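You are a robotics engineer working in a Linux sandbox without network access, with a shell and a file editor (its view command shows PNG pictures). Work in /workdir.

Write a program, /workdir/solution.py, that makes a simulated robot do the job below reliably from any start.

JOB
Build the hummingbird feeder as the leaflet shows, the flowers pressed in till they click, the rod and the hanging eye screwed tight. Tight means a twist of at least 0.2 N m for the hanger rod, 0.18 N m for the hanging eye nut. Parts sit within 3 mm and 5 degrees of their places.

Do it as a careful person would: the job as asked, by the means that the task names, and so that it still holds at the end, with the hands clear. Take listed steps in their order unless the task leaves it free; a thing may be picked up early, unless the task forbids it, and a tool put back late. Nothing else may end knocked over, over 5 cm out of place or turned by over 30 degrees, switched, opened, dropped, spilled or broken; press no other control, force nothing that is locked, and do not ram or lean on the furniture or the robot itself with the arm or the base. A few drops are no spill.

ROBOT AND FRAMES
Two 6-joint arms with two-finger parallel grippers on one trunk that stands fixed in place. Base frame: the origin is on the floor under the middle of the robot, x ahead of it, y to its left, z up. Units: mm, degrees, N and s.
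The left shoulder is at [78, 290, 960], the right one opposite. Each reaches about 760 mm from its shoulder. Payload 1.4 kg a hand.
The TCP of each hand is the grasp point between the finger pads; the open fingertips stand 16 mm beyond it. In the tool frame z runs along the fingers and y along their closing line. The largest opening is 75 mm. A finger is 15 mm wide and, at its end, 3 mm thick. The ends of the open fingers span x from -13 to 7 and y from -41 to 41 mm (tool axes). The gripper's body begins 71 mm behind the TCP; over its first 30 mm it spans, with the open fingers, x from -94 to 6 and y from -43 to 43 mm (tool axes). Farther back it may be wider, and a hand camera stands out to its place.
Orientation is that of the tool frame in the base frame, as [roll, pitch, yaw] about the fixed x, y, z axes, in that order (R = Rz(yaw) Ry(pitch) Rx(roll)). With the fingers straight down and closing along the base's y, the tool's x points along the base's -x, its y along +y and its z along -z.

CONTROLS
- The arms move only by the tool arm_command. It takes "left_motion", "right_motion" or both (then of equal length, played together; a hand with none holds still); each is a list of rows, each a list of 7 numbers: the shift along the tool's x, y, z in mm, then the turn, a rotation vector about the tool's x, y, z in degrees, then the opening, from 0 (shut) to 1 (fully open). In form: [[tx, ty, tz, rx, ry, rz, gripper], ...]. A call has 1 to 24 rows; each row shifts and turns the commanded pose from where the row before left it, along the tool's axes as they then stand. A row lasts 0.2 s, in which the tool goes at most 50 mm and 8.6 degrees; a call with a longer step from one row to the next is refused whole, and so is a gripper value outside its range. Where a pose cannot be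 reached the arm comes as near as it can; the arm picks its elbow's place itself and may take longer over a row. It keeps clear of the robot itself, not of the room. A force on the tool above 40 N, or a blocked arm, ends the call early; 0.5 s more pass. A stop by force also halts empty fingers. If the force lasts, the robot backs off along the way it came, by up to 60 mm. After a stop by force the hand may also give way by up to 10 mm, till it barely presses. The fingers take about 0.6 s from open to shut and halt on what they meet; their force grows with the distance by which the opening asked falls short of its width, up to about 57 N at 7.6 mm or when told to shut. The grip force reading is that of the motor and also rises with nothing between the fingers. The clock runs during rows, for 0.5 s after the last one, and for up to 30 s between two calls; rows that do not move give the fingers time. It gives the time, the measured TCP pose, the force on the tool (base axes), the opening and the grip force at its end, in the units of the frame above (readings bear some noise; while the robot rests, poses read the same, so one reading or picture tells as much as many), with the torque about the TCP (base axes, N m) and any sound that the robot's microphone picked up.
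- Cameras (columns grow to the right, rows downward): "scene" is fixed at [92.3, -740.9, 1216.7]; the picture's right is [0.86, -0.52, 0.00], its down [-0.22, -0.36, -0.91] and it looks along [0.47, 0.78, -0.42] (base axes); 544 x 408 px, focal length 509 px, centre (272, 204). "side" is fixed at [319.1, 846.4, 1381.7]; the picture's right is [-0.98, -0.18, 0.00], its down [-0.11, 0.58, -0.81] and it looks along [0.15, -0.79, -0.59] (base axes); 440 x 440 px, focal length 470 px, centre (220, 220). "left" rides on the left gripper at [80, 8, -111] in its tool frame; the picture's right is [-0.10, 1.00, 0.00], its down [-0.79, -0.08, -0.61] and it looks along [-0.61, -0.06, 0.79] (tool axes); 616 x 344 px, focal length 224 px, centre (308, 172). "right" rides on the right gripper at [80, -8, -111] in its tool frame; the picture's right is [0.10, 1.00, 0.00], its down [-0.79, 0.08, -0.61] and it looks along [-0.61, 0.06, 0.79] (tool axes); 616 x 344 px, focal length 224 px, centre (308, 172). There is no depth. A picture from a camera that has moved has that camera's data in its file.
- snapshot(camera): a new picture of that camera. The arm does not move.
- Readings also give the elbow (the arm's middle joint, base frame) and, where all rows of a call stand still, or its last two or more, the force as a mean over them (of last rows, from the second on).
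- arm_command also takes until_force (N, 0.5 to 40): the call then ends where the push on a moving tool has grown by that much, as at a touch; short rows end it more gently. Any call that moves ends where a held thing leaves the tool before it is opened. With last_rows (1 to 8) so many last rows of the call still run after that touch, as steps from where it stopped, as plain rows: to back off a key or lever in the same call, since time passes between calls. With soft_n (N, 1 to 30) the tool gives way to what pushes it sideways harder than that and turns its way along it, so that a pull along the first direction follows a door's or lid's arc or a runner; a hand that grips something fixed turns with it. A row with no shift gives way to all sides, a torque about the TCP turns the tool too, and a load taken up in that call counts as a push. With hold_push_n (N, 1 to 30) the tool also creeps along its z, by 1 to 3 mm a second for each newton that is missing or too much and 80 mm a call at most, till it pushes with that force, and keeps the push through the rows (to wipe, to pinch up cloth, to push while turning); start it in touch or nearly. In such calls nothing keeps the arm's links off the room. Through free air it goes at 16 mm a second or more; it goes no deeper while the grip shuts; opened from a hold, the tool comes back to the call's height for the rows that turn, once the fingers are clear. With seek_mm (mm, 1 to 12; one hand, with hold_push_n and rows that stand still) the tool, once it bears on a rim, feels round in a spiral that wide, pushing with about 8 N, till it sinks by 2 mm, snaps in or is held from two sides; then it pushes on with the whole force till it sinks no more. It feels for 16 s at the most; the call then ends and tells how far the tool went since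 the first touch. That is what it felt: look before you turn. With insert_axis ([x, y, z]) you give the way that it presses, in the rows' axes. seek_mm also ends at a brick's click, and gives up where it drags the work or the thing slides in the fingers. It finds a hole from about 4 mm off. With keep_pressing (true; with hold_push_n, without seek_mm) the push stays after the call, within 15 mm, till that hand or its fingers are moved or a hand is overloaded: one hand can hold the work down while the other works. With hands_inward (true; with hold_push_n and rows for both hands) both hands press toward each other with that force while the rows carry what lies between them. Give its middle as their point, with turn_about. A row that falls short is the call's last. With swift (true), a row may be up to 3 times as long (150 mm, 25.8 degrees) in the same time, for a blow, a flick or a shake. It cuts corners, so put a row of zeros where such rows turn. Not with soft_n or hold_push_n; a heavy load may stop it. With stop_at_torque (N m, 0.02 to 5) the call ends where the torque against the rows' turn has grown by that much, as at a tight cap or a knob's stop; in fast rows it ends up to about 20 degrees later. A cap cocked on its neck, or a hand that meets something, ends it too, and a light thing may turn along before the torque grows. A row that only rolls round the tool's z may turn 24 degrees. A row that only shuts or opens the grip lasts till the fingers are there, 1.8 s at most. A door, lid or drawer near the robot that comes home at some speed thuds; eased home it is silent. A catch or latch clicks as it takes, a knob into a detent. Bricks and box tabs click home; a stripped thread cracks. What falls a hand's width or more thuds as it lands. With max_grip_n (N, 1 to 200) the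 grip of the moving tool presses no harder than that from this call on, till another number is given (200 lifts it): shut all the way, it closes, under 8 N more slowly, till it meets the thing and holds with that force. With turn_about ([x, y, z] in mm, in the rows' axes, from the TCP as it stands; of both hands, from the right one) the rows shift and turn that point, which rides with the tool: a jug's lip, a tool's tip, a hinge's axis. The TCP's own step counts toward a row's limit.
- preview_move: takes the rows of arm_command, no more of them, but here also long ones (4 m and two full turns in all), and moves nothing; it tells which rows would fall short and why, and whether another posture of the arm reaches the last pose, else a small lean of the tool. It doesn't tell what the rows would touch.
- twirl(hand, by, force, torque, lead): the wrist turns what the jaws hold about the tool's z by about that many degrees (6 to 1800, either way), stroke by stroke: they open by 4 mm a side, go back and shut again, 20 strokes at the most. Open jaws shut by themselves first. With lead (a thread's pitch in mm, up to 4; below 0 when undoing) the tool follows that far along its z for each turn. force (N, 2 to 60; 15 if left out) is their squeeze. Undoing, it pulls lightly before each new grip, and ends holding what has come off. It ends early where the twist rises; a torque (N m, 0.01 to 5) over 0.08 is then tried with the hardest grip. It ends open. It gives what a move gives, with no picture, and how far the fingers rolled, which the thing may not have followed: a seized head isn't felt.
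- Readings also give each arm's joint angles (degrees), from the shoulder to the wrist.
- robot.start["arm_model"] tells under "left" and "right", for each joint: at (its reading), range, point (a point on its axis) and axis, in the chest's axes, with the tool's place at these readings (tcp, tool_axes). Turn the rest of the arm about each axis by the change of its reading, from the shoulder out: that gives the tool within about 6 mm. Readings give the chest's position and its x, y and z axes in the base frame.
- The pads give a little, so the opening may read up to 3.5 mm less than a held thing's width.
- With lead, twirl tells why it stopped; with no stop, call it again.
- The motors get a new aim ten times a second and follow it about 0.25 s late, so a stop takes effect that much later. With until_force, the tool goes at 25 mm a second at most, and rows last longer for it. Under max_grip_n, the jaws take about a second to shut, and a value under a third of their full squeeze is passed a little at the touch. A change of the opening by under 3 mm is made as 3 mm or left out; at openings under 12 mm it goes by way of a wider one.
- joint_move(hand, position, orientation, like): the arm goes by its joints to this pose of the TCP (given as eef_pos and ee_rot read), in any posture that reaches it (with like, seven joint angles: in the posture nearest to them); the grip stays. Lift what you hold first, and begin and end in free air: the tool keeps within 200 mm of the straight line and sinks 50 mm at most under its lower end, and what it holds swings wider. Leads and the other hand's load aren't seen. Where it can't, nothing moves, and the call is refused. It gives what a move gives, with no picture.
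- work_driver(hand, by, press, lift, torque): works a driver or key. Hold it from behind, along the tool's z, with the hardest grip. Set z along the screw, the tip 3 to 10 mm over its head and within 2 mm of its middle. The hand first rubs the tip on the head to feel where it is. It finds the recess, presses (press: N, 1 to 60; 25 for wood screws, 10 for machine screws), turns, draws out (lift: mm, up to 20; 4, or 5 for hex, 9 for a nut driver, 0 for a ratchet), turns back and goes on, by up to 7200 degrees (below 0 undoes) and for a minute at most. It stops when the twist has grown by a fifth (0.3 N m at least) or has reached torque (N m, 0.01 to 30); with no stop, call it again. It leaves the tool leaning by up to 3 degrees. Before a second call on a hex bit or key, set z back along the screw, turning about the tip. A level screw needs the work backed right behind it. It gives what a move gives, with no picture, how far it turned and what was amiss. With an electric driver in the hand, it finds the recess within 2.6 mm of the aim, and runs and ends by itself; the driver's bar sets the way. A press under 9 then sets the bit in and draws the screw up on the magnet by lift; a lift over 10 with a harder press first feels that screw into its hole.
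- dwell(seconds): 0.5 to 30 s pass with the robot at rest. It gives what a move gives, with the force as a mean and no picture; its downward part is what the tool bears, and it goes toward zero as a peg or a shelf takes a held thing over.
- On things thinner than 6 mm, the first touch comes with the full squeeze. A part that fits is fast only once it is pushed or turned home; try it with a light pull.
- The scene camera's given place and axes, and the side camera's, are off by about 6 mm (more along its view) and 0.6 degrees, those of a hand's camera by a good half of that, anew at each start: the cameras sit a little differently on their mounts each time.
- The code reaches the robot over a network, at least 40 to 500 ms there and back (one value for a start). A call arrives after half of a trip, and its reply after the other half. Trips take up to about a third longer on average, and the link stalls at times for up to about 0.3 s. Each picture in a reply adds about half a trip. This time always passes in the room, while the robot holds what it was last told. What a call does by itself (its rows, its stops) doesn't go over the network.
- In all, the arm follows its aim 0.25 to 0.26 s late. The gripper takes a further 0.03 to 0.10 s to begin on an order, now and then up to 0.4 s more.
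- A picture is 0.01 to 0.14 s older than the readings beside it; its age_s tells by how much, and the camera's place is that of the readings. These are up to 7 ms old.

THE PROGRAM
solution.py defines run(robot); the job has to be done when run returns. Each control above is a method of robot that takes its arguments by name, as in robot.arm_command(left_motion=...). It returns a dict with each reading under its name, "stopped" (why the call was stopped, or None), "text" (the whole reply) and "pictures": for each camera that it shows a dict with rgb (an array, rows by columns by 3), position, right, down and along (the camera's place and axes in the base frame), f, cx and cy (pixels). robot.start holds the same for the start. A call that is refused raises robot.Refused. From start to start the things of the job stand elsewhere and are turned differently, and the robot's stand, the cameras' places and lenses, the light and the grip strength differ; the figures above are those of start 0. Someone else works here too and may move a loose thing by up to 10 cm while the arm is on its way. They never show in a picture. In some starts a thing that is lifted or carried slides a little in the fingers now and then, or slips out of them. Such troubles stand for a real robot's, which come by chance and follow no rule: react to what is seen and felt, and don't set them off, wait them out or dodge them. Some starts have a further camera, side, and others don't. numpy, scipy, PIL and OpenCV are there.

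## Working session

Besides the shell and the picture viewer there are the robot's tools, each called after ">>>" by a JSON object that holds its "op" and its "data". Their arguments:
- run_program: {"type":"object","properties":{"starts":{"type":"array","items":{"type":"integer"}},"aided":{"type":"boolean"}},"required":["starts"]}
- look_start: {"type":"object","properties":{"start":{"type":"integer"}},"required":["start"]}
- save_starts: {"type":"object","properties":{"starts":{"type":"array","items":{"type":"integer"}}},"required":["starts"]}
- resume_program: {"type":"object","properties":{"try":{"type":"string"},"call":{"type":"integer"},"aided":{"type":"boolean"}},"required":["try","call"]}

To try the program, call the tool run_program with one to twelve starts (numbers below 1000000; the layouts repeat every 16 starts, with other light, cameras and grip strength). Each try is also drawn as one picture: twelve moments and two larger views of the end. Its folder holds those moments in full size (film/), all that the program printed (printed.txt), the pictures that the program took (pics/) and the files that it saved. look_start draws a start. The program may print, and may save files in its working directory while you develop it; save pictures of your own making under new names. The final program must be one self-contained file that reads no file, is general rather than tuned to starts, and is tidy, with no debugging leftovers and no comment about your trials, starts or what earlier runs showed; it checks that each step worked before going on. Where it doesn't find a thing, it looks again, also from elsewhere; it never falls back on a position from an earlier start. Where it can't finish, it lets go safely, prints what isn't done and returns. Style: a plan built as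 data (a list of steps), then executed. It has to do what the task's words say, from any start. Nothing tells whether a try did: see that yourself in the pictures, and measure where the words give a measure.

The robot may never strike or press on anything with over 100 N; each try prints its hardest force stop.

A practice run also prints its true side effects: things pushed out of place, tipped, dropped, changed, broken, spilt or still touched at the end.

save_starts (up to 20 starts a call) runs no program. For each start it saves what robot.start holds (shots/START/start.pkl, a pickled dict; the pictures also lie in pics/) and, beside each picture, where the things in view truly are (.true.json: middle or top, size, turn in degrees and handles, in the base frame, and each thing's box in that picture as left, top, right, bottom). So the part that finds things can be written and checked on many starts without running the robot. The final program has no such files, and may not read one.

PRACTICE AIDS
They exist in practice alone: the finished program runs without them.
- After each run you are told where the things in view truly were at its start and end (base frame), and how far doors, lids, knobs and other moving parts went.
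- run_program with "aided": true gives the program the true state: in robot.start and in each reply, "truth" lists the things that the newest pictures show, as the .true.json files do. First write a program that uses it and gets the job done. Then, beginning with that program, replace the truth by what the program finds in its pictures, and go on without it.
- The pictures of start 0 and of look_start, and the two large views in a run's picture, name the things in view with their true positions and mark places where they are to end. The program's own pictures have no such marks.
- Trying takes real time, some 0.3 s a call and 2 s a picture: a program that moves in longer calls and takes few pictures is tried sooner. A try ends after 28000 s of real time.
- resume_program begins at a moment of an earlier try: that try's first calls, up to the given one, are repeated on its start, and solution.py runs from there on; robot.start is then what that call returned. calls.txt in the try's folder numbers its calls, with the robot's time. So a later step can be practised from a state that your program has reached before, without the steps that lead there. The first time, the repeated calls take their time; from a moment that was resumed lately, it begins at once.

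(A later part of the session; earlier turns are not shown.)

```bash
cd /workdir/dev; cat src/d_world.py src/f_finding.py
```

```text
# ---------------------------------------------------------------- what is where

Fit = namedtuple('Fit', 'state rows misses quality count')


class Body:
    """A camera or a part: an uncertain pose in the frame of its parent (None: the room)."""

    def __init__(self, world, parent, base, doubt, kind=None):
        self.world, self.parent, self.base, self.kind = world, parent, base, kind
        self.at = world.unknowns(doubt)
        self.known = self.sure = self.fitted = self.level = False

    @property
    def shape(self):
        return SHAPES[self.kind]

    @property
    def local(self):
        return moved(self.base, self.world.state[self.at])

    @property
    def pose(self):
        return self.parent.pose @ self.local if self.parent else self.local

    @property
    def place(self):
        return self.pose[:3, 3]

    @property
    def carried(self):
        return isinstance(self.parent, Arm) or self.parent is not None and self.parent.carried

    @property
    def cloud(self):
        """Points on the part and on what is mounted on it, in its own frame."""
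        return np.concatenate([self.shape.cloud] + [put(part.local, part.cloud) for part in self.world.things() if part.parent is self])

    def jacobian(self):
        above = self.parent.pose if self.parent else np.eye(4)
        J = lever(self.place - above[:3, 3]) @ self.parent.jacobian() if self.parent else np.zeros((6, len(self.world.state)))
        J[:, self.at] += np.kron(np.eye(2), above[:3, :3])
        return J

    def leeway(self):
        """How far it may move by itself for each unknown: slide on the table, slip in the fingers or settle on its seat."""
        if self.fitted:
            return self.parent.leeway()
        give = np.zeros(len(self.world.state))
        give[self.at] = (1, 0.15, 1, 0.6, 1.5, 0.6) if self.carried else 1 if self.parent else (1, 1, 0.15, 0.1, 0.1, 1)
        return give

    def put_at(self, local, doubt=None):
        self.base, self.world.state[self.at] = local, 0
        if doubt is not None:
            self.world.forget(self.at, doubt)

    def loosen(self, doubt):
        self.world.spread[self.at, self.at] += np.square(doubt)

    def hand_to(self, parent):
        """From now on it moves with another parent."""
        pose, J = self.pose, self.jacobian()
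        self.parent = parent
        self.put_at(inv(parent.pose) @ pose if parent else pose)
        now = self.jacobian()
        own, now[:, self.at] = now[:, self.at].copy(), 0
        F = np.eye(len(self.world.state))
        F[self.at] = own.T @ (J - now)
        self.world.spread = F @ self.world.spread @ F.T


class World:
    """A Kalman filter over the errors of the arms, the mounts of the cameras and the poses of the parts."""

    def __init__(self):
        self.state, self.spread, self.arms, self.parts = np.zeros(0), np.zeros((0, 0)), [], {}
        self.table, self.leads = self.unknowns([12.0], [735.0]), []

    def unknowns(self, doubt, guess=0.0):
        at = len(self.state) + np.arange(len(doubt))
        self.state, self.spread = np.r_[self.state, guess + np.zeros(len(at))], np.pad(self.spread, (0, len(at)))
        self.spread[at, at] = np.square(doubt)
        return at

    @property
    def board(self):
        return self.state[self.table[0]] + BOARD

    def things(self):
        return [part for part in self.parts.values() if part.known]

    def forget(self, at, doubt, guess=0.0):
        self.state[at] = guess
        self.spread[at] = self.spread[:, at] = 0
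        self.spread[at, at] = np.square(doubt)

    def gain(self, rows, spread):
        return np.linalg.solve(rows @ spread @ rows.T + np.eye(len(rows)), rows @ spread).T

    def learn(self, rows, misses):
        """Takes in that rows times the change of the state should be misses, give or take 1."""
        K = self.gain(rows, self.spread)
        self.state = self.state + K @ misses
        self.spread = self.spread - K @ rows @ self.spread
        self.spread = (self.spread + self.spread.T) / 2

    def surprise(self, rows, misses, spread=None):
        spread = self.spread if spread is None else spread
        return misses @ np.linalg.solve(rows @ spread @ rows.T + np.eye(len(rows)), misses)

    def seen_from(self, camera, body):
        """The body's pose in the camera's axes, and how that changes with the state."""
        eye, pose, arm = camera.pose, body.pose, camera.parent
        G = np.kron(np.eye(2), eye[:3, :3].T) @ (body.jacobian() - lever(pose[:3, 3] - eye[:3, 3]) @ camera.jacobian())
        sight = unit(inv(camera.local)[:3, 3]) * (body is arm.held)
        G[:3, arm.misjudged] = sight
        return frame(sight * self.state[arm.misjudged]) @ inv(eye) @ pose, G

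    def past_parts(self, eye, points, skip):
        """Which of the points no part but skip hides from the eye."""
        clear, sight = np.ones(len(points), bool), unit(points - eye)
        for part in self.things():
            pose = part.pose
            if part is not skip and norm(np.cross(put(pose, part.shape.middle) - eye, sight)).min() < part.shape.size:
                back = inv(pose)
                clear &= ~hidden(part.shape.solid, put(back, eye), put(back, points))
        return clear

    def in_sight(self, eye, points, skip):
        """Which of the points no gripper and no other part hides from the eye."""
        clear = self.past_parts(eye, points, skip)
        for arm in self.arms if not isinstance(skip, Arm) else ():
            for pose, block in arm.blocks():
                back = inv(pose)
                clear &= ~block.hides(put(back, eye), put(back, points), 1.2)
        return clear

    def outline(self, picture, body, step):
        """The body's contours that the picture should show, a point every step pixels."""
        eye, pose = picture.camera.pose, body.pose
        local = put(inv(pose), eye[:3, 3])
        contours = finger_contours(body.width) if isinstance(body, Arm) else body.shape.contours
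        P, T, O, looks = whole_outline(contours, local, step / picture.f)
        keep = picture.within(put(inv(eye) @ pose, P))
        if keep.any():
            keep &= self.in_sight(eye[:3, 3], put(pose, P + 0.5 * O), body)
            if not isinstance(body, Arm):
                keep &= ~hidden(body.shape.solid, local, P + 0.8 * O + 1.5 * unit(local - P))
        return Outline(P[keep], T[keep], O[keep], looks[keep]), keep.mean()

    def search(self, picture, body, spread):
        """Moves the state to where the outline lies best on edges, over the range that the spread allows."""
        C, G = self.seen_from(picture.camera, body)
        outline, _ = self.outline(picture, body, 4)
        if len(outline.points) < 6:
            return 0
        middle = outline.points.mean(0)
        p = put(C, middle)
        J = picture.f / p[2] * np.c_[np.eye(2), -p[:2] / p[2]]
        carry = (lever(p - C[:3, 3]) @ G)[:3]
        S = J @ carry @ spread @ carry.T @ J.T
        reach = np.clip(2.5 * np.sqrt(np.diag(S)), 1, 70)
        stride = max(1.0, np.sqrt(reach.prod()) / 14)
        grid = np.stack(np.meshgrid(*(np.arange(-(r // stride), r // stride + 1) * stride for r in reach)), -1).reshape(-1, 2)
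        K = spread @ carry.T @ J.T @ np.linalg.inv(S + 1e-6 * np.eye(2))
        thinned = Outline(*(x[::len(outline.points) // 70 + 1] for x in outline))
        score = picture.scores(C, thinned, grid @ (carry @ K).T, max(1.4, 0.7 * stride))
        self.state = self.state + K @ grid[(score * (1 - 0.1 * norm(grid / reach) ** 2)).argmax()]
        return reach.max()

    def refine(self, picture, body, start, spread, reaches):
        """Draws the outline onto the edges near it; start and spread tell what was believed before."""
        for i, reach in enumerate(reaches):
            if i == 0 or reach != reaches[i - 1]:
                outline, _ = self.outline(picture, body, 3.5 if reach > 2 else 2.5)
            if len(outline.points) < 8:
                return None
            C, G = self.seen_from(picture.camera, body)
            P, pixel, normal = picture.normals(C, outline)
            offset, match, lit = picture.edges(pixel, normal, outline.looks, reach)
            pull = picture.f / P[:, 2:] * np.c_[normal, -(normal * P[:, :2]).sum(1) / P[:, 2]]
            J = np.c_[pull, np.radians(np.cross(P - C[:3, 3], pull)), np.ones(len(P))]
            middle, scale = P.mean(0), max(0.003, 0.25 / norm(pixel - pixel.mean(0)).mean())
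            floor = np.diag(np.repeat([0.1 + 0.15 * middle[2] / picture.f, 0.4], 3)) ** 2
            floor[:3, :3] += np.outer(middle, middle) * scale ** 2
            floor = lever(C[:3, 3] - middle) @ floor @ lever(C[:3, 3] - middle).T
            sure, left = min(1, 30 / (match.sum() + 1e-6)) / (0.15 * reach) ** 2, offset
            for _ in range(3):
                weight = match * sure / (1 + (left / (0.3 * reach)) ** 2)
                H, g = J.T @ (weight[:, None] * J), J.T @ (weight * offset)
                H[6, 6] += 1 / 0.25 ** 2
                values, vectors = np.linalg.eigh(H[:6, :6] - np.outer(H[:6, 6], H[6, :6]) / H[6, 6])
                values = np.sqrt(np.maximum(values, 1e-9))
                A = (vectors * values).T
                soften = np.linalg.inv(np.linalg.cholesky(np.eye(6) + A @ floor @ A.T))
                rows = soften @ A @ G
                misses = soften @ (vectors.T @ (g[:6] - H[:6, 6] * g[6] / H[6, 6]) / values) + rows @ (self.state - start)
                state = start + self.gain(rows, spread) @ misses
                left = offset - J[:, :6] @ G @ (state - self.state)
            self.state = state
        good = match * (np.abs(left) < np.where(outline.looks == 'brass', np.clip(0.9 * picture.f / P[:, 2], 1, 1.8), 1))
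        return Fit(state, rows, misses, good.sum() / max(np.maximum(lit, good).sum(), 0.6 * len(good)), good.sum())

    def turn_to_fit(self, picture, part):
        """The turn about its axis at which a part's outline fits best."""
        C = inv(picture.camera.pose) @ part.pose
        turns = np.arange(-0.5, 0.5, 3 / part.shape.symmetry / (1 if part.shape.radius > 50 else 0.3)) * part.shape.symmetry
        outlines = (whole_outline(part.shape.contours, inv(C @ spin(turn))[:3, 3], 3 / picture.f) for turn in turns)
        return turns[np.argmax([picture.scores(C @ spin(turn), outline, np.zeros((1, 3)), 1.3)[0]
                                for turn, outline in zip(turns, outlines)])]

    def best_of(self, body, trials, least, enough):
        """Keeps what the best of the trials makes of the body, if its quality is over least. Returns that quality, or 0."""
        best = start = least, body.base, self.state, self.spread
        for trial in trials:
            body.base, self.state, self.spread = start[1], start[2].copy(), start[3].copy()
            best = max(best, (trial(), body.base, self.state, self.spread), key=lambda outcome: outcome[0])
            if best[0] > enough:
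                break
        body.base, self.state, self.spread = best[1:]
        return 0.0 if best is start else best[0]

    def track(self, picture, body, slack=2.0, least=0.35, gate=60):
        """Measures a body near where it is believed to be. Returns the quality, or 0.

        The body counts as having moved, by about slack, only if that explains the picture far better.
        A fit that is more surprising than the gate is dropped.
        """
        if self.outline(picture, body, 8)[1] < (0.08 if body.fitted else 0.2):
            return 0.0
        start, loose = self.state.copy(), self.spread + np.diag(np.square(slack * body.leeway()))
        vague = self.search(picture, body, loose) > 20
        fit = self.refine(picture, body, start, loose, (9, 9, 4, 4, 2, 2)[0 if vague else 2:])
        self.state = start
        if fit is None or fit.quality < least or fit.count < 6:
            return 0.0
        surprise, if_moved = self.surprise(fit.rows, fit.misses), self.surprise(fit.rows, fit.misses, loose)
        if if_moved < min(surprise - 20, 40):
            self.spread, surprise = loose, if_moved
        if surprise > gate:
            return 0.0
        trust = 12 / max(surprise, 12)
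        self.learn(trust * fit.rows, trust * fit.misses)
        return fit.quality


# ---------------------------------------------------------------- finding the parts

FLOWERS = ['flower 1', 'flower 2', 'flower 3', 'flower 4']
PARTS = ['basin', 'ring', 'cover', 'roof', 'cup', *FLOWERS, 'rod', 'nut']
TABLE = np.array([(230, -620), (790, 760)])

# How a part may rest: its tilt, the height of its origin, how far the tilt may be off, the height on its axis
# of the patch that shows, and by how much better a rare stance has to fit.
Stance = namedtuple('Stance', 'tilt lift give seen rare', defaults=[0.0])
STANCES = {'basin': [Stance(0, 0, 3, 34)], 'ring': [Stance(0, 0, 4, 8), Stance(16, 23, 6, 8)],
           'cover': [Stance(0, 0, 4, 14), Stance(18, 21, 6, 14)],
           'roof': [Stance(0, 0, 4, 21), Stance(22, 28, 6, 21)], 'cup': [Stance(0, 0, 6, 14), Stance(20, 4, 6, 14)],
           'flower': [Stance(0, 0, 3, 21), Stance(61, 3, 5, 21), Stance(180, 23.3, 3, 21)],
           'rod': [Stance(0, 0, 2, 30), Stance(0, 0, 2, 8), Stance(92, 14.5, 3, 40), Stance(92, 14.5, 3, 8)],
           'nut': [Stance(90, 12, 8, 10), Stance(0, 0, 3, 12), Stance(112, 13, 6, 10, 0.08)]}

# The least and the largest area of a part's patch, how far off it can be made out, and how well it has to fit.
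Patch = namedtuple('Patch', 'low high farthest least', defaults=[0.6])
PATCHES = {'basin': Patch(2500, 22000, 650), 'ring': Patch(900, 6000, 650), 'cover': Patch(3500, 22000, 650),
           'roof': Patch(3500, 26000, 650), 'cup': Patch(600, 4500, 560), 'flower': Patch(250, 1500, 520),
           'rod': Patch(350, 3000, 560), 'nut': Patch(100, 1200, 520, 0.48)}


def height_rows(world, part):
    rows = part.jacobian()[2:3].copy()
    rows[0, world.table] -= 1
    return rows


def afloat(world, part):
    """Whether a loose part, as it is believed to lie, would rest on neither the board nor the table."""
    return not -BOARD - 6 < put(part.pose, part.shape.cloud)[:, 2].min() - world.board < 7


def settle(world, part):
    """Uses that a loose part stands level on the board or on the table, once the pictures leave no doubt."""
    if part.level or part.parent:
        return
    pose, J = part.pose, part.jacobian()
    stance = min(STANCES[part.kind], key=lambda stance: abs(stance.tilt - angle(pose[:3, 2], UP)))
    lying = stance.tilt % 180 > 0
    if not lying:
        rows, misses = J[3:5] / 0.15, np.degrees(np.cross(pose[:3, 2], UP))[:2] * np.sign(pose[2, 2]) / 0.15
        if world.surprise(rows, misses) > 12:
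            return
        world.learn(rows, misses)
    rows = height_rows(world, part)
    above, doubt = part.place[2] - stance.lift - world.board, np.sqrt(rows @ world.spread @ rows.T).item()
    for level in (0, -BOARD):
        if abs(above - level) < 2.5 * doubt + 0.7 and (doubt < 1.6 or level == 0 and part.shape.radius > 50):
            give = 1.0 if lying else 0.25
            world.learn(rows / give, np.array([level - above]) / give)
            part.level = True
            return


def patch_point(world, picture, pixel, height):
    eye = picture.camera.pose
    ray = eye[:3, :3] @ picture.ray(pixel)
    return eye[:3, 3] + ray * (world.board + height - eye[2, 3]) / min(ray[2], -1e-3)


def resting_pose(world, picture, pixel, stance, turn):
    R = rot(turn * UP) @ rot((stance.tilt, 0, 0))
    return frame(patch_point(world, picture, pixel, stance.lift + R[2, 2] * stance.seen) - R[:, 2] * stance.seen, R)


def try_stance(world, picture, part, pixel, stance, turn):
    """Fits the part to a patch, supposing that it rests in that stance. Returns how well that went."""
    lying = stance.tilt % 180 > 0
    turning = 12 if lying else 4 if part.shape.symmetry else 0
    part.put_at(resting_pose(world, picture, pixel, stance, turn), [40, 40, 40, stance.give, stance.give, turning])
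    world.learn(height_rows(world, part) / 4, np.array([-0.5]))
    start, near = world.state.copy(), np.zeros(len(world.state))
    near[part.at[:2]] = (0.25 * part.shape.size + 1) ** 2
    world.search(picture, part, np.diag(near))
    if part.shape.radius > 50:
        start = world.state.copy()
        world.refine(picture, part, start, world.spread, (9, 9, 5))
    if part.shape.symmetry and not lying:
        part.base = part.base @ spin(world.turn_to_fit(picture, part))
    fit = world.refine(picture, part, start, world.spread, (4, 4, 2, 2))
    shown = world.outline(picture, part, 4)[1]
    if fit is None or shown < 0.45:
        return 0.0
    world.state = start
    doubt = stance.rare + 0.012 * world.surprise(fit.rows, fit.misses)
    if stance.tilt:
        doubt += 0.12 * ramp(norm(part.place - picture.camera.place), 200, 400) + 0.4 * (1 - shown) * (part.kind == 'nut')
    world.learn(fit.rows, fit.misses)
    return fit.quality - doubt


def likely_turns(world, picture, part, pixel, stance):
    """The two most likely headings of a part that lies on its side."""
    turns, scores = np.arange(0, 360, 15.0), []
    shifts = np.stack(np.meshgrid(*[np.arange(-9, 9.1, 1.5)] * 2, 0), -1).reshape(-1, 3) @ picture.camera.pose[:3, :3]
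    for turn in turns:
        C = inv(picture.camera.pose) @ resting_pose(world, picture, pixel, stance, turn)
        scores.append(picture.scores(C, whole_outline(part.shape.contours, inv(C)[:3, 3], 3 / picture.f), shifts, 1.3).max())
    first = np.argmax(scores)
    return turns[first], turns[np.argmax(np.where(np.abs((turns - turns[first] + 180) % 360 - 180) > 40, scores, 0))]


def stances(world, picture, part, pixel):
    """A trial for each way in which the part may rest at that pixel."""
    for stance in STANCES[part.kind]:
        for turn in likely_turns(world, picture, part, pixel, stance) if stance.tilt % 180 else (0,):
            yield partial(try_stance, world, picture, part, pixel, stance, turn)


def explained(world, picture, pixel, colour):
    """Whether a patch belongs to a part that is already accounted for."""
    eye = picture.camera.pose
    ray = eye[:3, :3] @ picture.ray(pixel)
    for part in world.things():
        alike = colour in (part.shape.colour, 'brass') and (part.kind, colour) != ('ring', 'brass')
        if part.sure and alike or (part.kind, colour) == ('rod', 'yellow'):
            if norm(np.cross(put(part.pose, part.shape.cloud) - eye[:3, 3], ray)).min() < 7 or (
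                    part.kind == 'ring' and norm(np.cross(part.place - eye[:3, 3], ray)) < 30):
                return True
    return False


def spots(picture, part):
    """Pixels at which the part may be, each with the least and the largest distance that suits what shows there."""
    low, high, farthest, _ = PATCHES[part.kind]
    if part.kind == 'nut':
        return [(pixel, near, far) for radius, near, far in ((8, 0, 320), (5, 320, farthest)) for pixel in picture.glints(radius)]
    scales = ((pixel, picture.f / np.sqrt(area * picture.ray(pixel)[2] ** 3)) for pixel, area in picture.blobs(part.shape.colour))
    return [(pixel, scale * np.sqrt(low), min(scale * np.sqrt(high), farthest)) for pixel, scale in scales]


def patches(world, picture, part):
    """The patches in the picture whose colour, size and place suit the part."""
    eye = picture.camera.place
    for pixel, near, far in spots(picture, part):
        point = patch_point(world, picture, pixel, 15)
        if (near < norm(point - eye) < far and (point[:2] > TABLE[0]).all() and (point[:2] < TABLE[1]).all()
                and not explained(world, picture, pixel, part.shape.colour)
                and (part.kind != 'nut' or world.in_sight(eye, point + 12 * around([0, 120, 240]), part).all())):
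            yield pixel, point


def find(world, picture):
    """Looks all over the picture for the loose parts whose place is not sure. Poor fits are kept as leads."""
    def missing(kind):
        return [part for part in world.parts.values() if part.kind == kind and not part.sure and part.parent is None]

    for kinds in (['basin'], ['ring'], ['cover', 'roof'], ['cup'], ['rod'], ['flower'], ['nut']):
        options = []
        for part in [part for kind in kinds for part in missing(kind)[:1]]:
            before = part.base, world.state, world.spread
            for pixel, point in patches(world, picture, part):
                score = world.best_of(part, stances(world, picture, part, pixel), 0, 0.78)
                part.base, world.state, world.spread = before
                options.append((score - 0.1 * part.known * ramp(norm((point - part.place)[:2]), 0, 100), score, part.kind, pixel, point))
        for _, score, kind, pixel, point in sorted(options, key=lambda option: -option[0]):
            if missing(kind) and not explained(world, picture, pixel, SHAPES[kind].colour):
                part = min(missing(kind), key=lambda part: norm(part.place - point) if part.known else 60)
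                least = PATCHES[kind].least
                if score > least and world.best_of(part, stances(world, picture, part, pixel), least - 0.1, 0.78):
                    part.known, part.sure, part.level = True, True, False
                    settle(world, part)
                else:
                    world.leads.append((score, kind, point))
```

```bash
cd /workdir/dev; cat devlib.py e7.py dv.py; cat /tmp/p.py; cat fk.sh; cat mk.sh
```

```text
import pickle, time, os
np.set_printoptions(precision=1,suppress=True,linewidth=200)
NAME={'basin':'nectar basin','cover':'feeder cover','ring':'perch ring','roof':'feeder rain roof','cup':'ant moat cup','rod':'hanger rod','nut':'hanging eye nut','flower':'flower port'}
import sys,io,traceback
START=int(os.getcwd().split('start')[-1].split('_')[0]) if 'start' in os.getcwd() else 0
T0=time.time(); LIMIT=7200
class _P(pickle.Pickler):
    def persistent_id(s,o):
        if isinstance(o,Rec): return 'robot'
        if isinstance(o,type) and o.__name__ in globals() and globals()[o.__name__] is o and o.__module__==Rec.__module__: return o.__name__
class _U(pickle.Unpickler):
    def persistent_load(s,i): return s.robot if i=='robot' else globals()[i]
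def dumps(o):
    f=io.BytesIO(); _P(f).dump(o); return f.getvalue()
def loads(b,robot=None):
    u=_U(io.BytesIO(b)); u.robot=robot; o=u.load()
    for h in getattr(o,'hands',()):
        if not hasattr(h,'misjudged'): h.misjudged=o.world.unknowns([0.0])[0]
        if h.trail.ndim>1: h.trail=h.trail[:,0]
    return o
class Rec:
    def __init__(s,robot,n=0): s.robot=robot; s.start=robot.start; s.Refused=robot.Refused; s.n=n; s.b=None; s.t=robot.start.get('time',0); s.truth=None; s.f=open('log.pkl','wb'); s.txt=open('log.txt','w'); s.w(('start',0,None,{k:v for k,v in robot.start.items()},None))
    def w(s,x):
        if s.f.tell()>3e7: s.chunk+=1; s.f=open(f'log{s.chunk}.pkl','wb')
        pickle.dump(x,s.f); s.f.flush()
    chunk=0
    def say(s,*a): s.txt.write(' '.join(map(str,(f'[{s.n} {s.t:.0f}]',*a)))+'\n'); s.txt.flush()
    def __getattr__(s,k):
        def call(**kw):
            if time.time()-T0>LIMIT: raise Timeout()
            pre=dumps(s.b) if k=='snapshot' and s.b and kw['camera']!='scene' else None
            r=getattr(s.robot,k)(**kw); s.n+=1; s.t=r.get('time',s.t); s.truth=r.get('truth',s.truth); s.w((k,s.n,kw,r,pre))
            if r.get('stopped'): s.say('STOPPED',r['stopped'])
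            for l in r['text'].split('\n'):
                if 'sound' in l or 'heard' in l: s.say('SOUND',l)
            return r
        return call
    def mark(s,name): open(f'ck_{name}.pkl','wb').write(pickle.dumps((s.n,dumps(s.b)))); s.say('CHECKPOINT',name,'real',round(time.time()-T0),'cpu',round(time.process_time()))
    def true(s,*kinds,fresh=True):
        if fresh: s.snapshot(camera='scene')
        b=[np.array(t['centre']) for t in s.truth if t['name']==NAME['basin']]; o=[]
        for t in s.truth:
            for k in kinds:
                if t['name']==NAME[k]:
                    d=np.array(t['centre'])-(b[0]*[1,1,0]+[0,0,744] if b and k!='basin' else 0)
                    if k!='flower' or norm(d[:2])<70: o.append(f"{k} {d.astype(int).tolist()} yaw {t['yaw']:.0f} tilt {t['tilt']}")
        return ' | '.join(o)
def resume(robot,path):
    n,b=pickle.load(open(path,'rb')); R=Rec(robot,n); R.b=loads(b,R); return R,R.b
def fresh(robot):
    R=Rec(robot); R.b=Builder(R); return R,R.b
def fmt(x): return np.round(x,1).tolist() if isinstance(x,np.ndarray) else round(float(x),2) if isinstance(x,(float,np.floating)) else x
def _tr(s,*a,quiet=False,true=None):
    R=s.robot
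    if true and R.truth: a+=('TRUE',R.true(true,'basin',*(['ring'] if true in THREADED else [])))
    R.say('      .' if quiet else '   ',*map(fmt,a))
Looker.trace=Hand.trace=_tr
def rel(b,p):
    d=inv(b.basin.pose)@p.pose; return np.round(np.r_[d[:3,3],angle(d[:3,2],UP),heading(p.pose[:3,0])],1).tolist()
class Timeout(BaseException): pass
def attempt(R,b,name,f,*a,tries=3):
    for k in range(tries):
        try:
            r=f(*a); R.mark(name); return r
        except Trouble as e:
            R.say('TROUBLE',name,e); os.path.exists('trouble.pkl') or open('trouble.pkl','wb').write(dumps(b))
            try: b.clear_hands()
            except Trouble as e: R.say('TROUBLE in recover',e)
    raise Trouble('gave up '+name)
LIMIT=13500
def _print(*a): R0.say('TROUBLE',*a,'' if sys.exc_info()[0] in (Trouble,None) else traceback.format_exc()); os.path.exists('trouble.pkl') or open('trouble.pkl','wb').write(dumps(R0.b))
def run(robot):
    global R0
    R0,b=fresh(robot); globals()['print']=_print
    try:
        for i,step in enumerate(PLAN):
            if 'flower' in step.text and START in SKIP: continue
            ok=carry_out(b,step); R0.mark(f'{i}'); R0.say('STEP',step.text,ok)
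            if not ok and step.needed and 'flower' not in step.text: return
        b.clear_hands(); R0.say('DONE')
    except (Exception,Timeout): R0.say(traceback.format_exc())
SKIP=()
from core import *
from mos import *
NAME={'basin':'nectar basin','cover':'feeder cover','ring':'perch ring','roof':'feeder rain roof','cup':'ant moat cup','rod':'hanger rod','nut':'hanging eye nut','flower':'flower port'}
def truth(s):
    th={}
    for f in glob.glob(f'/workdir/shots/{s%16}/pics/*.true.json'):
        for t in json.load(open(f))['things']: th[(t['name'],tuple(t['centre']))]=t
    return list(th.values())
def errors(w,th):
    G=np.eye(4)
    for it in range(3):
        o={}; X=[]
        for n,p in w.parts.items():
            if not p.known: o[n]=None; continue
            c0=put(p.pose,p.shape.middle); c=put(G,c0); ts=[t for t in th if t['name']==NAME[p.kind]]
            if not ts: continue
            t=min(ts,key=lambda t:norm(c-t['centre'])); o[n]=np.r_[c-t['centre'],angle(p.pose[:3,2],UP)-t['tilt']]
            if p.kind in('basin','ring','cover','rod','roof') and norm(o[n][:2])<50: X.append((c0,t['centre']))
        if len(X)<2: break
        a,b=np.array(X).transpose(1,0,2); u,v=a-a.mean(0),b-b.mean(0); y=np.degrees(np.arctan2(np.cross(u,v)[:,2].sum(),(u*v)[:,:2].sum()))
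        G=frame(b.mean(0))@spin(y)@frame(-a.mean(0))
    w.G=G
    return o
def draw(w,pic,bodies=None,k=2,box=None):
    im=cv2.resize((255*(pic.rgb/255)**.75).astype(np.uint8),None,fx=k,fy=k,interpolation=cv2.INTER_CUBIC)
    for b in bodies or w.things():
        o,_=w.outline(pic,b,3)
        for p in pic.pixel(put(inv(pic.camera.pose)@b.pose,o.points)): cv2.circle(im,tuple(((p+.5)*k).astype(int).tolist()),1 if k>2 else 0,(0,255,255),-1)
    im=Image.fromarray(im)
    return im.crop([int(v*k) for v in box]) if box is not None else im
def world_for(st):
    w=World(); A={h:Arm(w,st,h) for h in ('left','right')}
    for n in PARTS: w.parts[n]=Body(w,None,np.eye(4),[0]*6,n.split()[0])
    return w,A
def entries(run):
    for k in ['']+list(range(1,99)):
        try: f=open(f'/workdir/runs/{run}/log{k}.pkl','rb')
        except FileNotFoundError: return
        while True:
            try: yield pickle.load(f)
            except EOFError: break
class Replay:
    Refused=RuntimeError
    def __init__(s,run): s.it=entries(run); s.start=next(s.it)[3]
    def __getattr__(s,k):
        def call(**kw):
            e=next(s.it); assert e[0]==k,(e[0],k); return e[3]
        return call
def snaps(run):
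    for e in entries(run):
        if e[0]=='snapshot' and e[4] is not None:
            b=loads(e[4]); h=getattr(b,e[2]['camera']); yield e[1],b,h,Picture(h.camera,e[3]['pictures'][h.side])
def snap(run,n):
    for e in entries(run):
        if e[0]=='snapshot' and e[4] is not None and e[1]>=n:
            b=loads(e[4]); h=getattr(b,e[2]['camera']); return b,h,Picture(h.camera,e[3]['pictures'][h.side])
def crop(w,pic,point,r,k,bodies=None):
    u=pic.pixel(put(inv(pic.camera.pose),point)); return draw(w,pic,bodies,k=k,box=(*(u-r),*(u+r)))
def show(items,cols=2,k=1.0,around_=None,r=90):
    ims=[];lab=[]
    for run,n in items:
        b,h,p=snap(run.replace('_','_start'),n); lab.append(f'{run} {n} {h.side}')
        ims.append(crop(b.world,p,around_(b),r,k) if around_ else draw(b.world,p,k=k))
    mosaic(ims,cols,'/tmp/c.png',lab)
def held(b):
    p=(b.left.held or b.right.held); return put(p.pose,p.shape.middle)
def zoom(items,point=held,mm=45,px=380,cols=4,after=False):
    ims=[];lab=[]
    for run,n in items:
        b,h,p=snap(run.replace('_','_start'),n); P=point(b); r=mm*p.f/put(inv(p.camera.pose),P)[2]
        if after: b.study(p,b.built()+[x.held for x in b.hands if x.held])
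        lab.append(f'{run} {n} {h.side}'); ims.append(crop(b.world,p,P,r,px/2/r).resize((px,px)))
    mosaic(ims,cols,'/tmp/c.png',lab)
Looker.trace=Hand.trace=lambda *a,**k:None
def replay(run,n0,n1,at=None,quiet=True):
    """re-runs the filter from snapshot n0 with the present code"""
    b=None; Q=[]
    for e in entries(run.replace('_','_start')):
        if e[1]<n0: continue
        if e[1]>n1: break
        if b is None:
            if e[0]!='snapshot' or e[4] is None: continue
            b=loads(e[4]); part=b.left.held or b.right.held
        if e[0]=='arm_command':
            for a in b.hands: a.read(e[3])
        elif e[2]['camera']!='scene':
            h=getattr(b,e[2]['camera']); p=Picture(h.camera,e[3]['pictures'][h.side]); b.study(p,b.built()); Q.append((h is part.parent,b.world.track(p,part,1.5)))
        else:
            m=min([Mount(part,k) for k in range(4)] if part.kind=='flower' else [Mount(part)],key=lambda m:m.aside); T=e[3]['truth']; B=[t for t in T if t['name']==NAME['basin']][0]['centre']
            t=min([t for t in T if t['name']==NAME[part.kind]],key=lambda t:norm(np.subtract(t['centre'],B)-(put(part.pose,part.shape.middle)-put(b.basin.pose,b.basin.shape.middle))))
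            d=put(part.pose,part.shape.middle)-put(b.basin.pose,b.basin.shape.middle)-np.subtract(t['centre'],B)
            print(f"  {run} {e[1]} h {m.height-m.seat.mouth:.1f} aside {m.aside:.1f} tilt {m.tilt:.0f}/{t['tilt']} truez {t['centre'][2]-744:.0f} err",d.round(1))
    Q=np.array(Q); print(run,'own',Q[Q[:,0]>0,1].mean().round(2),'other',Q[Q[:,0]==0,1].mean().round(2))
import sys,re,os; sys.path.insert(0,'/workdir/dev')
os.environ['OMP_NUM_THREADS']=os.environ['OPENBLAS_NUM_THREADS']='1'
from dv import *
import core
from multiprocessing import Pool
def one(run):
    N={int(m[1]):m[2] for m in re.finditer(r'\[(\d+) \d+\] +pull (.*)',open(f'/workdir/runs/{run}/log.txt').read())}; out=[]; last=None
    for e in entries(run):
        if e[0]=='snapshot' and e[1]+1 in N: last=e
        elif e[0]=='snapshot' and e[1] in N and last:
            b=loads(last[4]); part=b.left.held or b.right.held; hand=part.parent; z=b.basin.place[2]; Q=[]
            P=[Picture(getattr(b,x[2]['camera']).camera,x[3]['pictures'][x[2]['camera']]) for x in (last,e)]
            Looker.trace=lambda s,*a,**k: Q.append(a[:3] if a[0]=='regain' else a[3]) if a[0]=='regain' or a[0]=='study' and a[2]==part.kind else None
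            b.measure(hand,part,P); out.append(f"{run[2:]} {part.kind} rise {b.basin.place[2]-z:.1f} h {Mount(part).height:.1f} {Q} | {N[e[1]]}")
    return out
for o in Pool(2).map(one,sorted(os.path.basename(r) for r in glob.glob('/workdir/runs/02[12]_*')),1): print(*o,sep='\n')
#!/bin/bash
# fk.sh eN.py layouts... : compact dry runs
cd /workdir/dev; KEYS=${KEYS:-'TROUBLE,relay,stroke ,fetch nut,spare -'} python3 fake.py "$@" 2>&1 | grep -v "spare -[0-3]\.\|spare -0" | sed 's/np.float64//g; s/ before.*//; s/^\[[0-9 ]*\] *//' | cut -c1-130 | uniq | awk '{printf "%s; ", $0} /^==/{print ""}'
#!/bin/bash
cd /workdir/dev; cat src/[a-y]_*.py devlib.py $1 > ../solution.py; python3 -c "import ast;ast.parse(open('/workdir/solution.py').read())"
```

```bash
cd /workdir/dev; cat src/g_hand.py; grep -n 'TROUBLE\|pull\|regain\|refind\|STEP' ../runs/022_start316/log.txt | tail -40 | cut -c1-200
```

```text
# ---------------------------------------------------------------- moving

FRICTION = np.array([(0.28, 0.15, 0.34, 0.72, 0.66, 0.7), (0, 0.52, 0.29, 0.05, 0, 0)])
SAG = np.array([0.0, -0.085, -0.15, -0.25, 0.0, 0.0])
DELAY = np.array([0.0, 0.05, 0.06, 0.08, 0.1, 0.08])
STIFFNESS = np.radians([80, 80, 80, 10, 10, 10])
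LIFT = np.array([0.0, -1.0, 0.0, 1.0, 0.0, 0.0])
TUCKED = np.array([0.0, 80.0])
OPEN = 75.0


class Trouble(Exception):
    """A step did not work."""


def pointing(azimuth, pitch):
    """Tool axes with the fingers leaning by pitch from straight down toward the azimuth."""
    return rot(np.multiply.outer(azimuth, UP)) @ rot(np.multiply.outer(pitch, (0, -1, 0))) @ np.diag([-1.0, 1.0, -1.0])


def eased(count):
    return (1 - np.cos(np.pi * np.arange(1, count + 1) / count))[:, None] / 2


class Hand(Arm):
    """Drives an arm. Each joint trails its command by its friction, so the command leads it by as much."""

    def __init__(self, robot, world, side):
        super().__init__(world, robot.start, side)
        self.robot, self.reading, self.rows, self.sounds = robot, robot.start, [], ''
        self.command, self.grip, self.held_width, self.taken_at = self.q.copy(), 1.0, 0.0, None
        self.trail = np.zeros(6)

    @property
    def friction(self):
        return self.drag(self.q)[0]

    @property
    def twist(self):
        """The torque with which the tool turns something clockwise, seen from above."""
        return self.reading[self.side + '_ft_torque'][2]

    @property
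    def slack(self):
        """The command at which the joints, as they stand, push on nothing."""
        return self.q + self.drag(self.q)[1]

    def drag(self, q):
        """By how many degrees friction and sag keep the joints from their command."""
        load = self.chain.loads(q)
        return FRICTION[0] + FRICTION[1] * np.abs(load) + self.trail, SAG * load

    def queue(self, commands):
        """Adds rows to the next call; a step too long for one row is split."""
        for command in commands:
            for count in range(1, 40):
                poses = self.chain.links(np.linspace(self.command, command, count + 1))[0]
                steps = inv(poses[:-1]) @ poses[1:]
                rows = np.c_[steps[:, :3, 3], turn_of(steps[:, :3, :3]), np.full(count, self.grip)]
                if norm(rows[:, :3]).max() < 120 and norm(rows[:, 3:6]).max() < 25:
                    break
            self.rows, self.command = self.rows + list(rows), np.array(command)

    def send(self, commands, **options):
        """Plays the rows. Returns whether they ran to their end."""
        self.queue(commands)
        rows, self.rows = np.array(self.rows), []
        if (norm(rows[:, :3]) > 49).any() or (norm(rows[:, 3:6]) > 8.5).any():
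            options['swift'] = True
        for first in range(0, len(rows), 24):
            self.reading = self.robot.arm_command(**{self.side + '_motion': rows[first:first + 24].tolist()}, **options)
            self.sounds += str(self.reading.get('heard') or '')
            for arm in self.world.arms:
                arm.read(self.reading)
            if self.reading['stopped']:
                self.command = self.q.copy()
                break
        if self.held and self.width < max(self.held_width - 6, 0.3 * self.held_width):
            part = self.lose()
            raise Trouble('the %s slipped out' % part.kind)
        return not self.reading['stopped']

    def lose(self):
        part, self.held = self.held, None
        part.hand_to(None)
        part.put_at(raised(part.pose, self.world.board - put(part.pose, part.shape.cloud)[:, 2].min()), [20, 20, 5, 10, 10, 0])
        part.sure = False
        return part

    def follow(self, path, rest=2, free=True, push=0.0):
        """Takes the joints along the path, a row for each of its points, pushing down with the tool if asked."""
        start, at, lead, way, commands = self.q, self.q, self.command - self.slack, np.zeros(6), []
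        lead = np.clip(lead, -self.friction, self.friction)
        speeds = np.gradient(np.vstack([start, path, path[-1]]), axis=0)[1:-1] / 0.2
        speeds[-1] = 0
        for q, speed, friction, sag in zip(path, speeds, *self.drag(path)):
            moves = np.abs(q - at) > 0.12
            way = np.where(moves, np.sign(q - at), way)
            lead = np.where(moves, way * friction, lead)
            at = np.where(moves | (np.sign(q - at) == way), q, at)
            commands.append(at + lead + sag + DELAY * speed + (self.lead_for(q, push) if push else 0))
        done = self.send(commands + commands[-1:] * rest)
        if done and free:
            self.catch_up(way * (np.abs(self.q - start) > 0.4) * (way == np.sign(self.q - start)))
        return done

    def catch_up(self, way):
        """The rows only shift the robot's command, which so drifts off. After a free move, the joints show where it lies."""
        lead = self.command - self.slack
        misses = lead - np.where(way, way * self.friction, np.clip(lead, -self.friction, self.friction))
        usual = np.clip(misses, -0.6, 0.6)
        self.trail = np.clip(self.trail + 0.06 * way * usual, -0.25, 0.4)
        self.command = self.command - 0.25 * usual - np.where(np.abs(misses) > 1.6, 1, 0.5) * (misses - usual)

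    def line(self, goal, speed=110, **options):
        """Moves the tool straight to a true pose."""
        step = gap(self.pose, goal)
        length = max(norm(step[:3]), 2.5 * norm(step[3:]))
        path, room = self.solve(moved(self.pose, eased(int(6 * length / speed + 0.4 * np.sqrt(length)) + 2) * step))
        if room.min() < -4 or np.abs(np.diff(np.vstack([self.q, path]), axis=0)).max() > 25:
            raise Trouble('the %s arm does not reach' % self.side)
        return self.follow(path, **options)

    def rise(self, height, **options):
        """Raises the tool straight up or, where the joints do not allow that, by the shoulder alone."""
        if self.solve(raised(self.pose, np.linspace(0, height, 4)))[1].min() > -3:
            return self.line(raised(self.pose, height), **options)
        return self.dip(self.pose[:3, 3], -height)

    def clearance(self, poses, points, width):
        """For each tool pose, the gripper's distance from the nearest of the points (80 at most), and its lowest height."""
        low = np.min([put(pose, block.corners)[..., 2].min(-1) for pose, block in self.blocks(poses, width)], 0)
        points = points[points[:, 2] > low.min() - 40]
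        points = points[norm(points[:, None] - put(poses[::3], (-20, 0, -90))).min(1) < 260]
        near = np.full(len(poses), 80.0)
        for pose, block in self.blocks(poses, width) if len(points) else ():
            near = np.minimum(near, block.distance(pose, points))
        return near, low

    def cloud(self, q=None):
        """Points on this arm and on what it holds, for the other arm to keep away from."""
        q = self.q if q is None else q
        joints, tool = self.chain.links(q)[1], self.pose_at(q)
        corners = [put(pose, (block.corners[:, None] + block.corners).reshape(-1, 3)[::3] / 2) for pose, block in self.blocks(tool)]
        forearm = line(joints[2], joints[3], 40)[0][:, None] + 45 * np.r_[np.eye(3), -np.eye(3)]
        load = [put(tool @ self.held.local, self.held.cloud)] if self.held else []
        return np.concatenate(corners + load + [forearm.reshape(-1, 3)])

    def obstacles(self, skip=(), arms=True):
        clouds = [put(part.pose, part.shape.cloud) for part in self.world.things()
                  if part not in skip and part.parent not in skip and not part.carried]
        return np.concatenate(clouds + [arm.cloud() for arm in self.world.arms if arms and arm is not self] + [np.zeros((1, 3))])

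    def room_along(self, path, points):
        """The distance of the gripper and of what it holds from the points and the board, along a path."""
        poses = self.pose_at(path)
        near, low = self.clearance(poses, points, self.width if self.held else max(self.width, self.grip * OPEN))
        if self.held:
            load = put(poses @ self.held.local, self.held.cloud[::4])
            middle, bottom, top = load.mean(1), load[..., 2].min(1), load[..., 2].max(1)
            radius = norm((load - middle[:, None])[..., :2]).max(1)
            aside = norm(points[None, :, :2] - middle[:, None, :2]) - radius[:, None]
            apart = np.maximum(bottom[:, None] - points[:, 2], points[:, 2] - top[:, None])
            near, low = np.minimum(near, np.maximum(aside, apart).min(1)), np.minimum(low, bottom)
        return np.minimum(near, low - self.world.board - BOARD)

    def route(self, q, start=None):
        """The way by the joints to q that rises least while it keeps clear, and how much room it has to spare."""
        start = self.q if start is None else start
        points, u, best = self.obstacles(), np.linspace(0, 1, 25)[:, None], (-np.inf, None)
        ends = self.room_along(np.array([start, q]), points)
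        for height, wait in ((0, 0), (4, 0.03), (8, 0.07), (13, 0.11), (19, 0.13), (13, 0.25), (26, 0.13), (26, 0.27)):
            across = ramp(u, wait, 1 - wait)
            hump = np.sin(np.pi / 2 * np.minimum(ramp(u, 0, 0.35), ramp(u, 1, 0.65)))
            path = start + (q - start) * (3 * across ** 2 - 2 * across ** 3 if height else u) + height * hump * LIFT
            path = np.clip(path, np.minimum(self.chain.limits[0] + 3, np.minimum(start, q)),
                           np.maximum(self.chain.limits[1] - 3, np.maximum(start, q)))
            tool = self.pose_at(path)[:, :3, 3]
            wanted = np.minimum(25, np.minimum(ends[0] - 2 + 0.25 * norm(tool - tool[0]), ends[1] - 2 + 0.25 * norm(tool - tool[-1])))
            best = max(best, ((self.room_along(path, points) - wanted).min(), path), key=lambda way: way[0])
            if best[0] > 0:
                break
        return best

    def detour(self, q):
        """The best way to q by a place higher up, or nearer to the trunk, than its two ends."""
        ways = []
        for end in (q, self.q):
            for via in (end + 14 * LIFT, end + 28 * LIFT, np.r_[end[0], TUCKED, end[3:]]):
                via = np.clip(via, self.chain.limits[0] + 3, self.chain.limits[1] - 3)
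                if self.room_along(via[None], self.obstacles())[0] > 15:
                    legs = self.route(via), self.route(q, via)
                    ways.append((min(spare for spare, _ in legs), np.vstack([path for _, path in legs])))
                    if ways[-1][0] > 0:
                        return ways[-1]
        return max(ways, key=lambda way: way[0], default=(-np.inf, None))

    def travel(self, path, speed):
        length = np.r_[0, np.cumsum(np.abs(np.diff(path, axis=0) * (1.2, 1.2, 1, 0.8, 0.7, 0.55)).max(1) + 1e-9)]
        stations = eased(int(6 * length[-1] / speed + 0.5 * np.sqrt(length[-1])) + 2)[:, 0] * length[-1]
        if not self.follow(np.array([np.interp(stations, length, joint) for joint in path.T]).T):
            raise Trouble('the %s arm was stopped on its way' % self.side)

    def reach(self, poses):
        """Joint angles for tool poses, wherever the arm now stands, and their room."""
        wrist = put(poses, (-44, 0, -166)) - self.chain.points[0]
        q = np.zeros(poses.shape[:-2] + (6,)) + (0, 35, 90, 35, 90, 0)
        q[..., 0] = -heading(wrist)
        q[..., 5] = np.clip((heading(poses[..., :3, 1]) - heading(wrist) + 90) % 360 - 180, -125, 125)
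        return self.solve(poses, q)

    def outside(self, pose, least=45):
        """A pose clear of all things, which the arm reaches, and from which the open fingers slide straight to this one."""
        slant, far, lean = np.reshape(np.meshgrid([0, 25, -25, 50, -50, 75, -75, 100, -100], [least, 70, 100], [0, 12, 24]), (3, -1))
        outward = unit(np.cross(pose[:3, 3] - self.chain.points[0], UP))
        steps = np.c_[far[:, None] * around(slant)[:, [1, 0]] @ (pose[:3, [0, 2]] * (1, -1)).T, np.outer(lean, outward)]
        effort, points, best = 0.05 * far + 0.1 * lean + 0.03 * np.abs(slant), self.obstacles(), (-np.inf, pose)
        reached = self.reach(moved(pose, steps))[1] > 2
        for i in np.argsort(effort):
            if reached[i] and 14 - effort[i] > best[0]:
                poses = moved(pose, np.outer(np.linspace(0, 1, 9), steps[i]))
                near, low = self.clearance(poses, points, self.grip * OPEN)
                if near.min() > min(near[0], 4) - 1.5 and low.min() > min(low[0] - 1, self.world.board + 25) and self.reach(poses[1:])[1].min() > -2:
                    shut = min(self.clearance(poses[-1:], points, width)[0][0] for width in (0, 25, 50))
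                    best = max(best, (min(shut, 14) - effort[i], poses[-1]), key=lambda way: way[0])
        return best[1]

    def withdraw(self):
        if self.clearance(self.pose[None], self.obstacles(arms=False), 0)[0][0] < 14 or self.pose[2, 3] < self.world.board + 50:
            self.line(self.outside(self.pose))

    def set_fingers(self, width, force=None):
        self.grip = float(np.clip(width / OPEN, 0, 1))
        return self.send([self.command], **({'max_grip_n': force} if force else {}))

    def sway(self, point):
        """How a point of the tool moves for each degree of each joint."""
        return (lever(point - self.pose[:3, 3]) @ self.kinematics()[1])[:3]

    def above(self, point, height):
        """The shift that raises a point of the tool along the arc on which the shoulder alone moves it."""
        along = self.sway(point)[:, 1]
        return height * along / along[2]

    def miss(self, point, target):
        """How far the target lies beside that arc."""
        along = unit(self.sway(point)[:, 1])
        return target - point - along * (along @ (target - point))

    def trim(self, point, target):
        """Brings the point onto that arc with the wrist, whose roll makes the finest steps. The shoulder keeps the height."""
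        whole, step = self.sway(point), np.zeros(6)
        sway = np.array([self.miss(point, point + column) for column in whole.T]).T
        for joints in ([3, 5], [3, 4]):
            step[:] = 0
            step[joints] = np.clip(np.linalg.lstsq(sway[:, joints], self.miss(point, target), rcond=None)[0], -3, 3)
            if abs(step[5]) < 2.2:
                break
        step[1] = -(whole @ step)[2] / whole[2, 1]
        way = np.sign(step) * (np.abs(step) * norm(whole.T) > (0, 2.0, 0, 0.35, 0.35, 0.15))
        ready = np.where(way != 0, self.slack + way * np.maximum(self.friction, way * (self.command - self.slack)), self.command)
        before = self.q
        self.send([ready + share * np.abs(way) * step for share in (0, 0.6, 1, 1, 1)])
        self.trace('trim', np.round(step * np.abs(way), 2).tolist(), np.round(self.q - before, 2).tolist(), quiet=True)

    def dip(self, point, depth):
        """Lowers a point of the tool by the shoulder alone."""
        step = np.eye(6)[1] * -depth / self.sway(point)[2, 1]
        return self.follow(self.q + np.outer((0.13 / abs(step[1]), 0.45, 0.85, 1), step), free=False)

    def lead_for(self, q, force, point=None):
        """How far the command has to lead the joints to push straight down (N) at a point, by default the TCP."""
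        J = self.chain.jacobian(q)[1]
        return -force * (J if point is None else lever(point - self.pose[:3, 3]) @ J)[2] / np.radians(1000) / STIFFNESS

    def most_push(self):
        """The hardest push before the command leads the tool so far that the arm counts as blocked."""
        lag = self.kinematics()[1] @ self.lead_for(self.q, 1.0)
        return min(105 / norm(lag[:3]), 18 / norm(lag[3:]))

    def press(self, point, force):
        """Pushes a point of the tool straight down for a moment; such a short push may be a little harder."""
        lead = self.lead_for(self.q, min(force, 1.3 * self.most_push()), point)
        self.send([*self.slack + np.outer((0.3, 0.6, 0.85, 1, 1, 1, 0.6, 0.3), lead), self.command, self.command])

    def picture(self):
        return Picture(self.camera, self.robot.snapshot(camera=self.side)['pictures'][self.side])
16:[8 25] STEP look over the table True
28:[10 28] STEP find the basin True
60:[34 66]     refind 0.0 [0.0, 0.0, 0.0, 0.0, 0.0, 0.0]
61:[34 66]     refind 0.0 [0.0, 0.0, 0.0, 0.0, 0.0, 0.0]
71:[40 78] STEP put the cover on the basin True
94:[56 115] TROUBLE Could not make room around the feeder: the nut slipped out. 
120:[82 169] STEP make room around the feeder True
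155:[112 223] STEP put the perch ring on the cover True
157:[112 223] STEP bring the feeder within easy reach True
212:[142 277] STEP press in flower 1 True
229:[147 285] TROUBLE Could not press in flower 2: the flower is not where it was. 
319:[205 426] STEP press in flower 2 True
362:[235 481] STEP press in flower 3 True
456:[295 582] STEP press in flower 4 True
523:[344 672]     regain rod 0.63 [-27.4, 0.3, -5.9, -1.0, -12.7, 0.0]
526:[344 672]     pull 105.0 before 7.95 after 12.75 rose 9.93 False
527:[345 676] TROUBLE Could not start the hanger rod on its thread: the left arm does not reach. 
537:[355 701]     refind 0.0 [0.0, 0.0, 0.0, 0.0, 0.0, 0.0]
538:[355 701] TROUBLE Could not start the hanger rod on its thread: the feeder is nowhere to be seen. 
549:[366 729]     refind 0.0 [0.0, 0.0, 0.0, 0.0, 0.0, 0.0]
550:[366 729] TROUBLE Could not start the hanger rod on its thread: the feeder is nowhere to be seen. 
552:[369 738]     regain rod 0.66 [7.1, 0.2, 11.8, 1.2, -5.9, 0.3]
560:[379 762]     refind 0.0 [0.0, 0.0, 0.0, 0.0, 0.0, 0.0]
565:[382 772]     refind 0.0 [0.0, 0.0, 0.0, 0.0, 0.0, 0.0]
566:[382 772] TROUBLE Could not start the hanger rod on its thread: the feeder is nowhere to be seen. 
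572:[388 786]     refind 0.0 [0.0, 0.0, 0.0, 0.0, 0.0, 0.0]
577:[391 795]     refind 0.0 [0.0, 0.0, 0.0, 0.0, 0.0, 0.0]
578:[391 795] TROUBLE Could not start the hanger rod on its thread: the feeder is nowhere to be seen. 
584:[397 809]     refind 0.0 [0.0, 0.0, 0.0, 0.0, 0.0, 0.0]
589:[400 818]     refind 0.0 [0.0, 0.0, 0.0, 0.0, 0.0, 0.0]
590:[400 818] TROUBLE Could not start the hanger rod on its thread: the feeder is nowhere to be seen. 
594:[404 829] STEP start the hanger rod on its thread False
```

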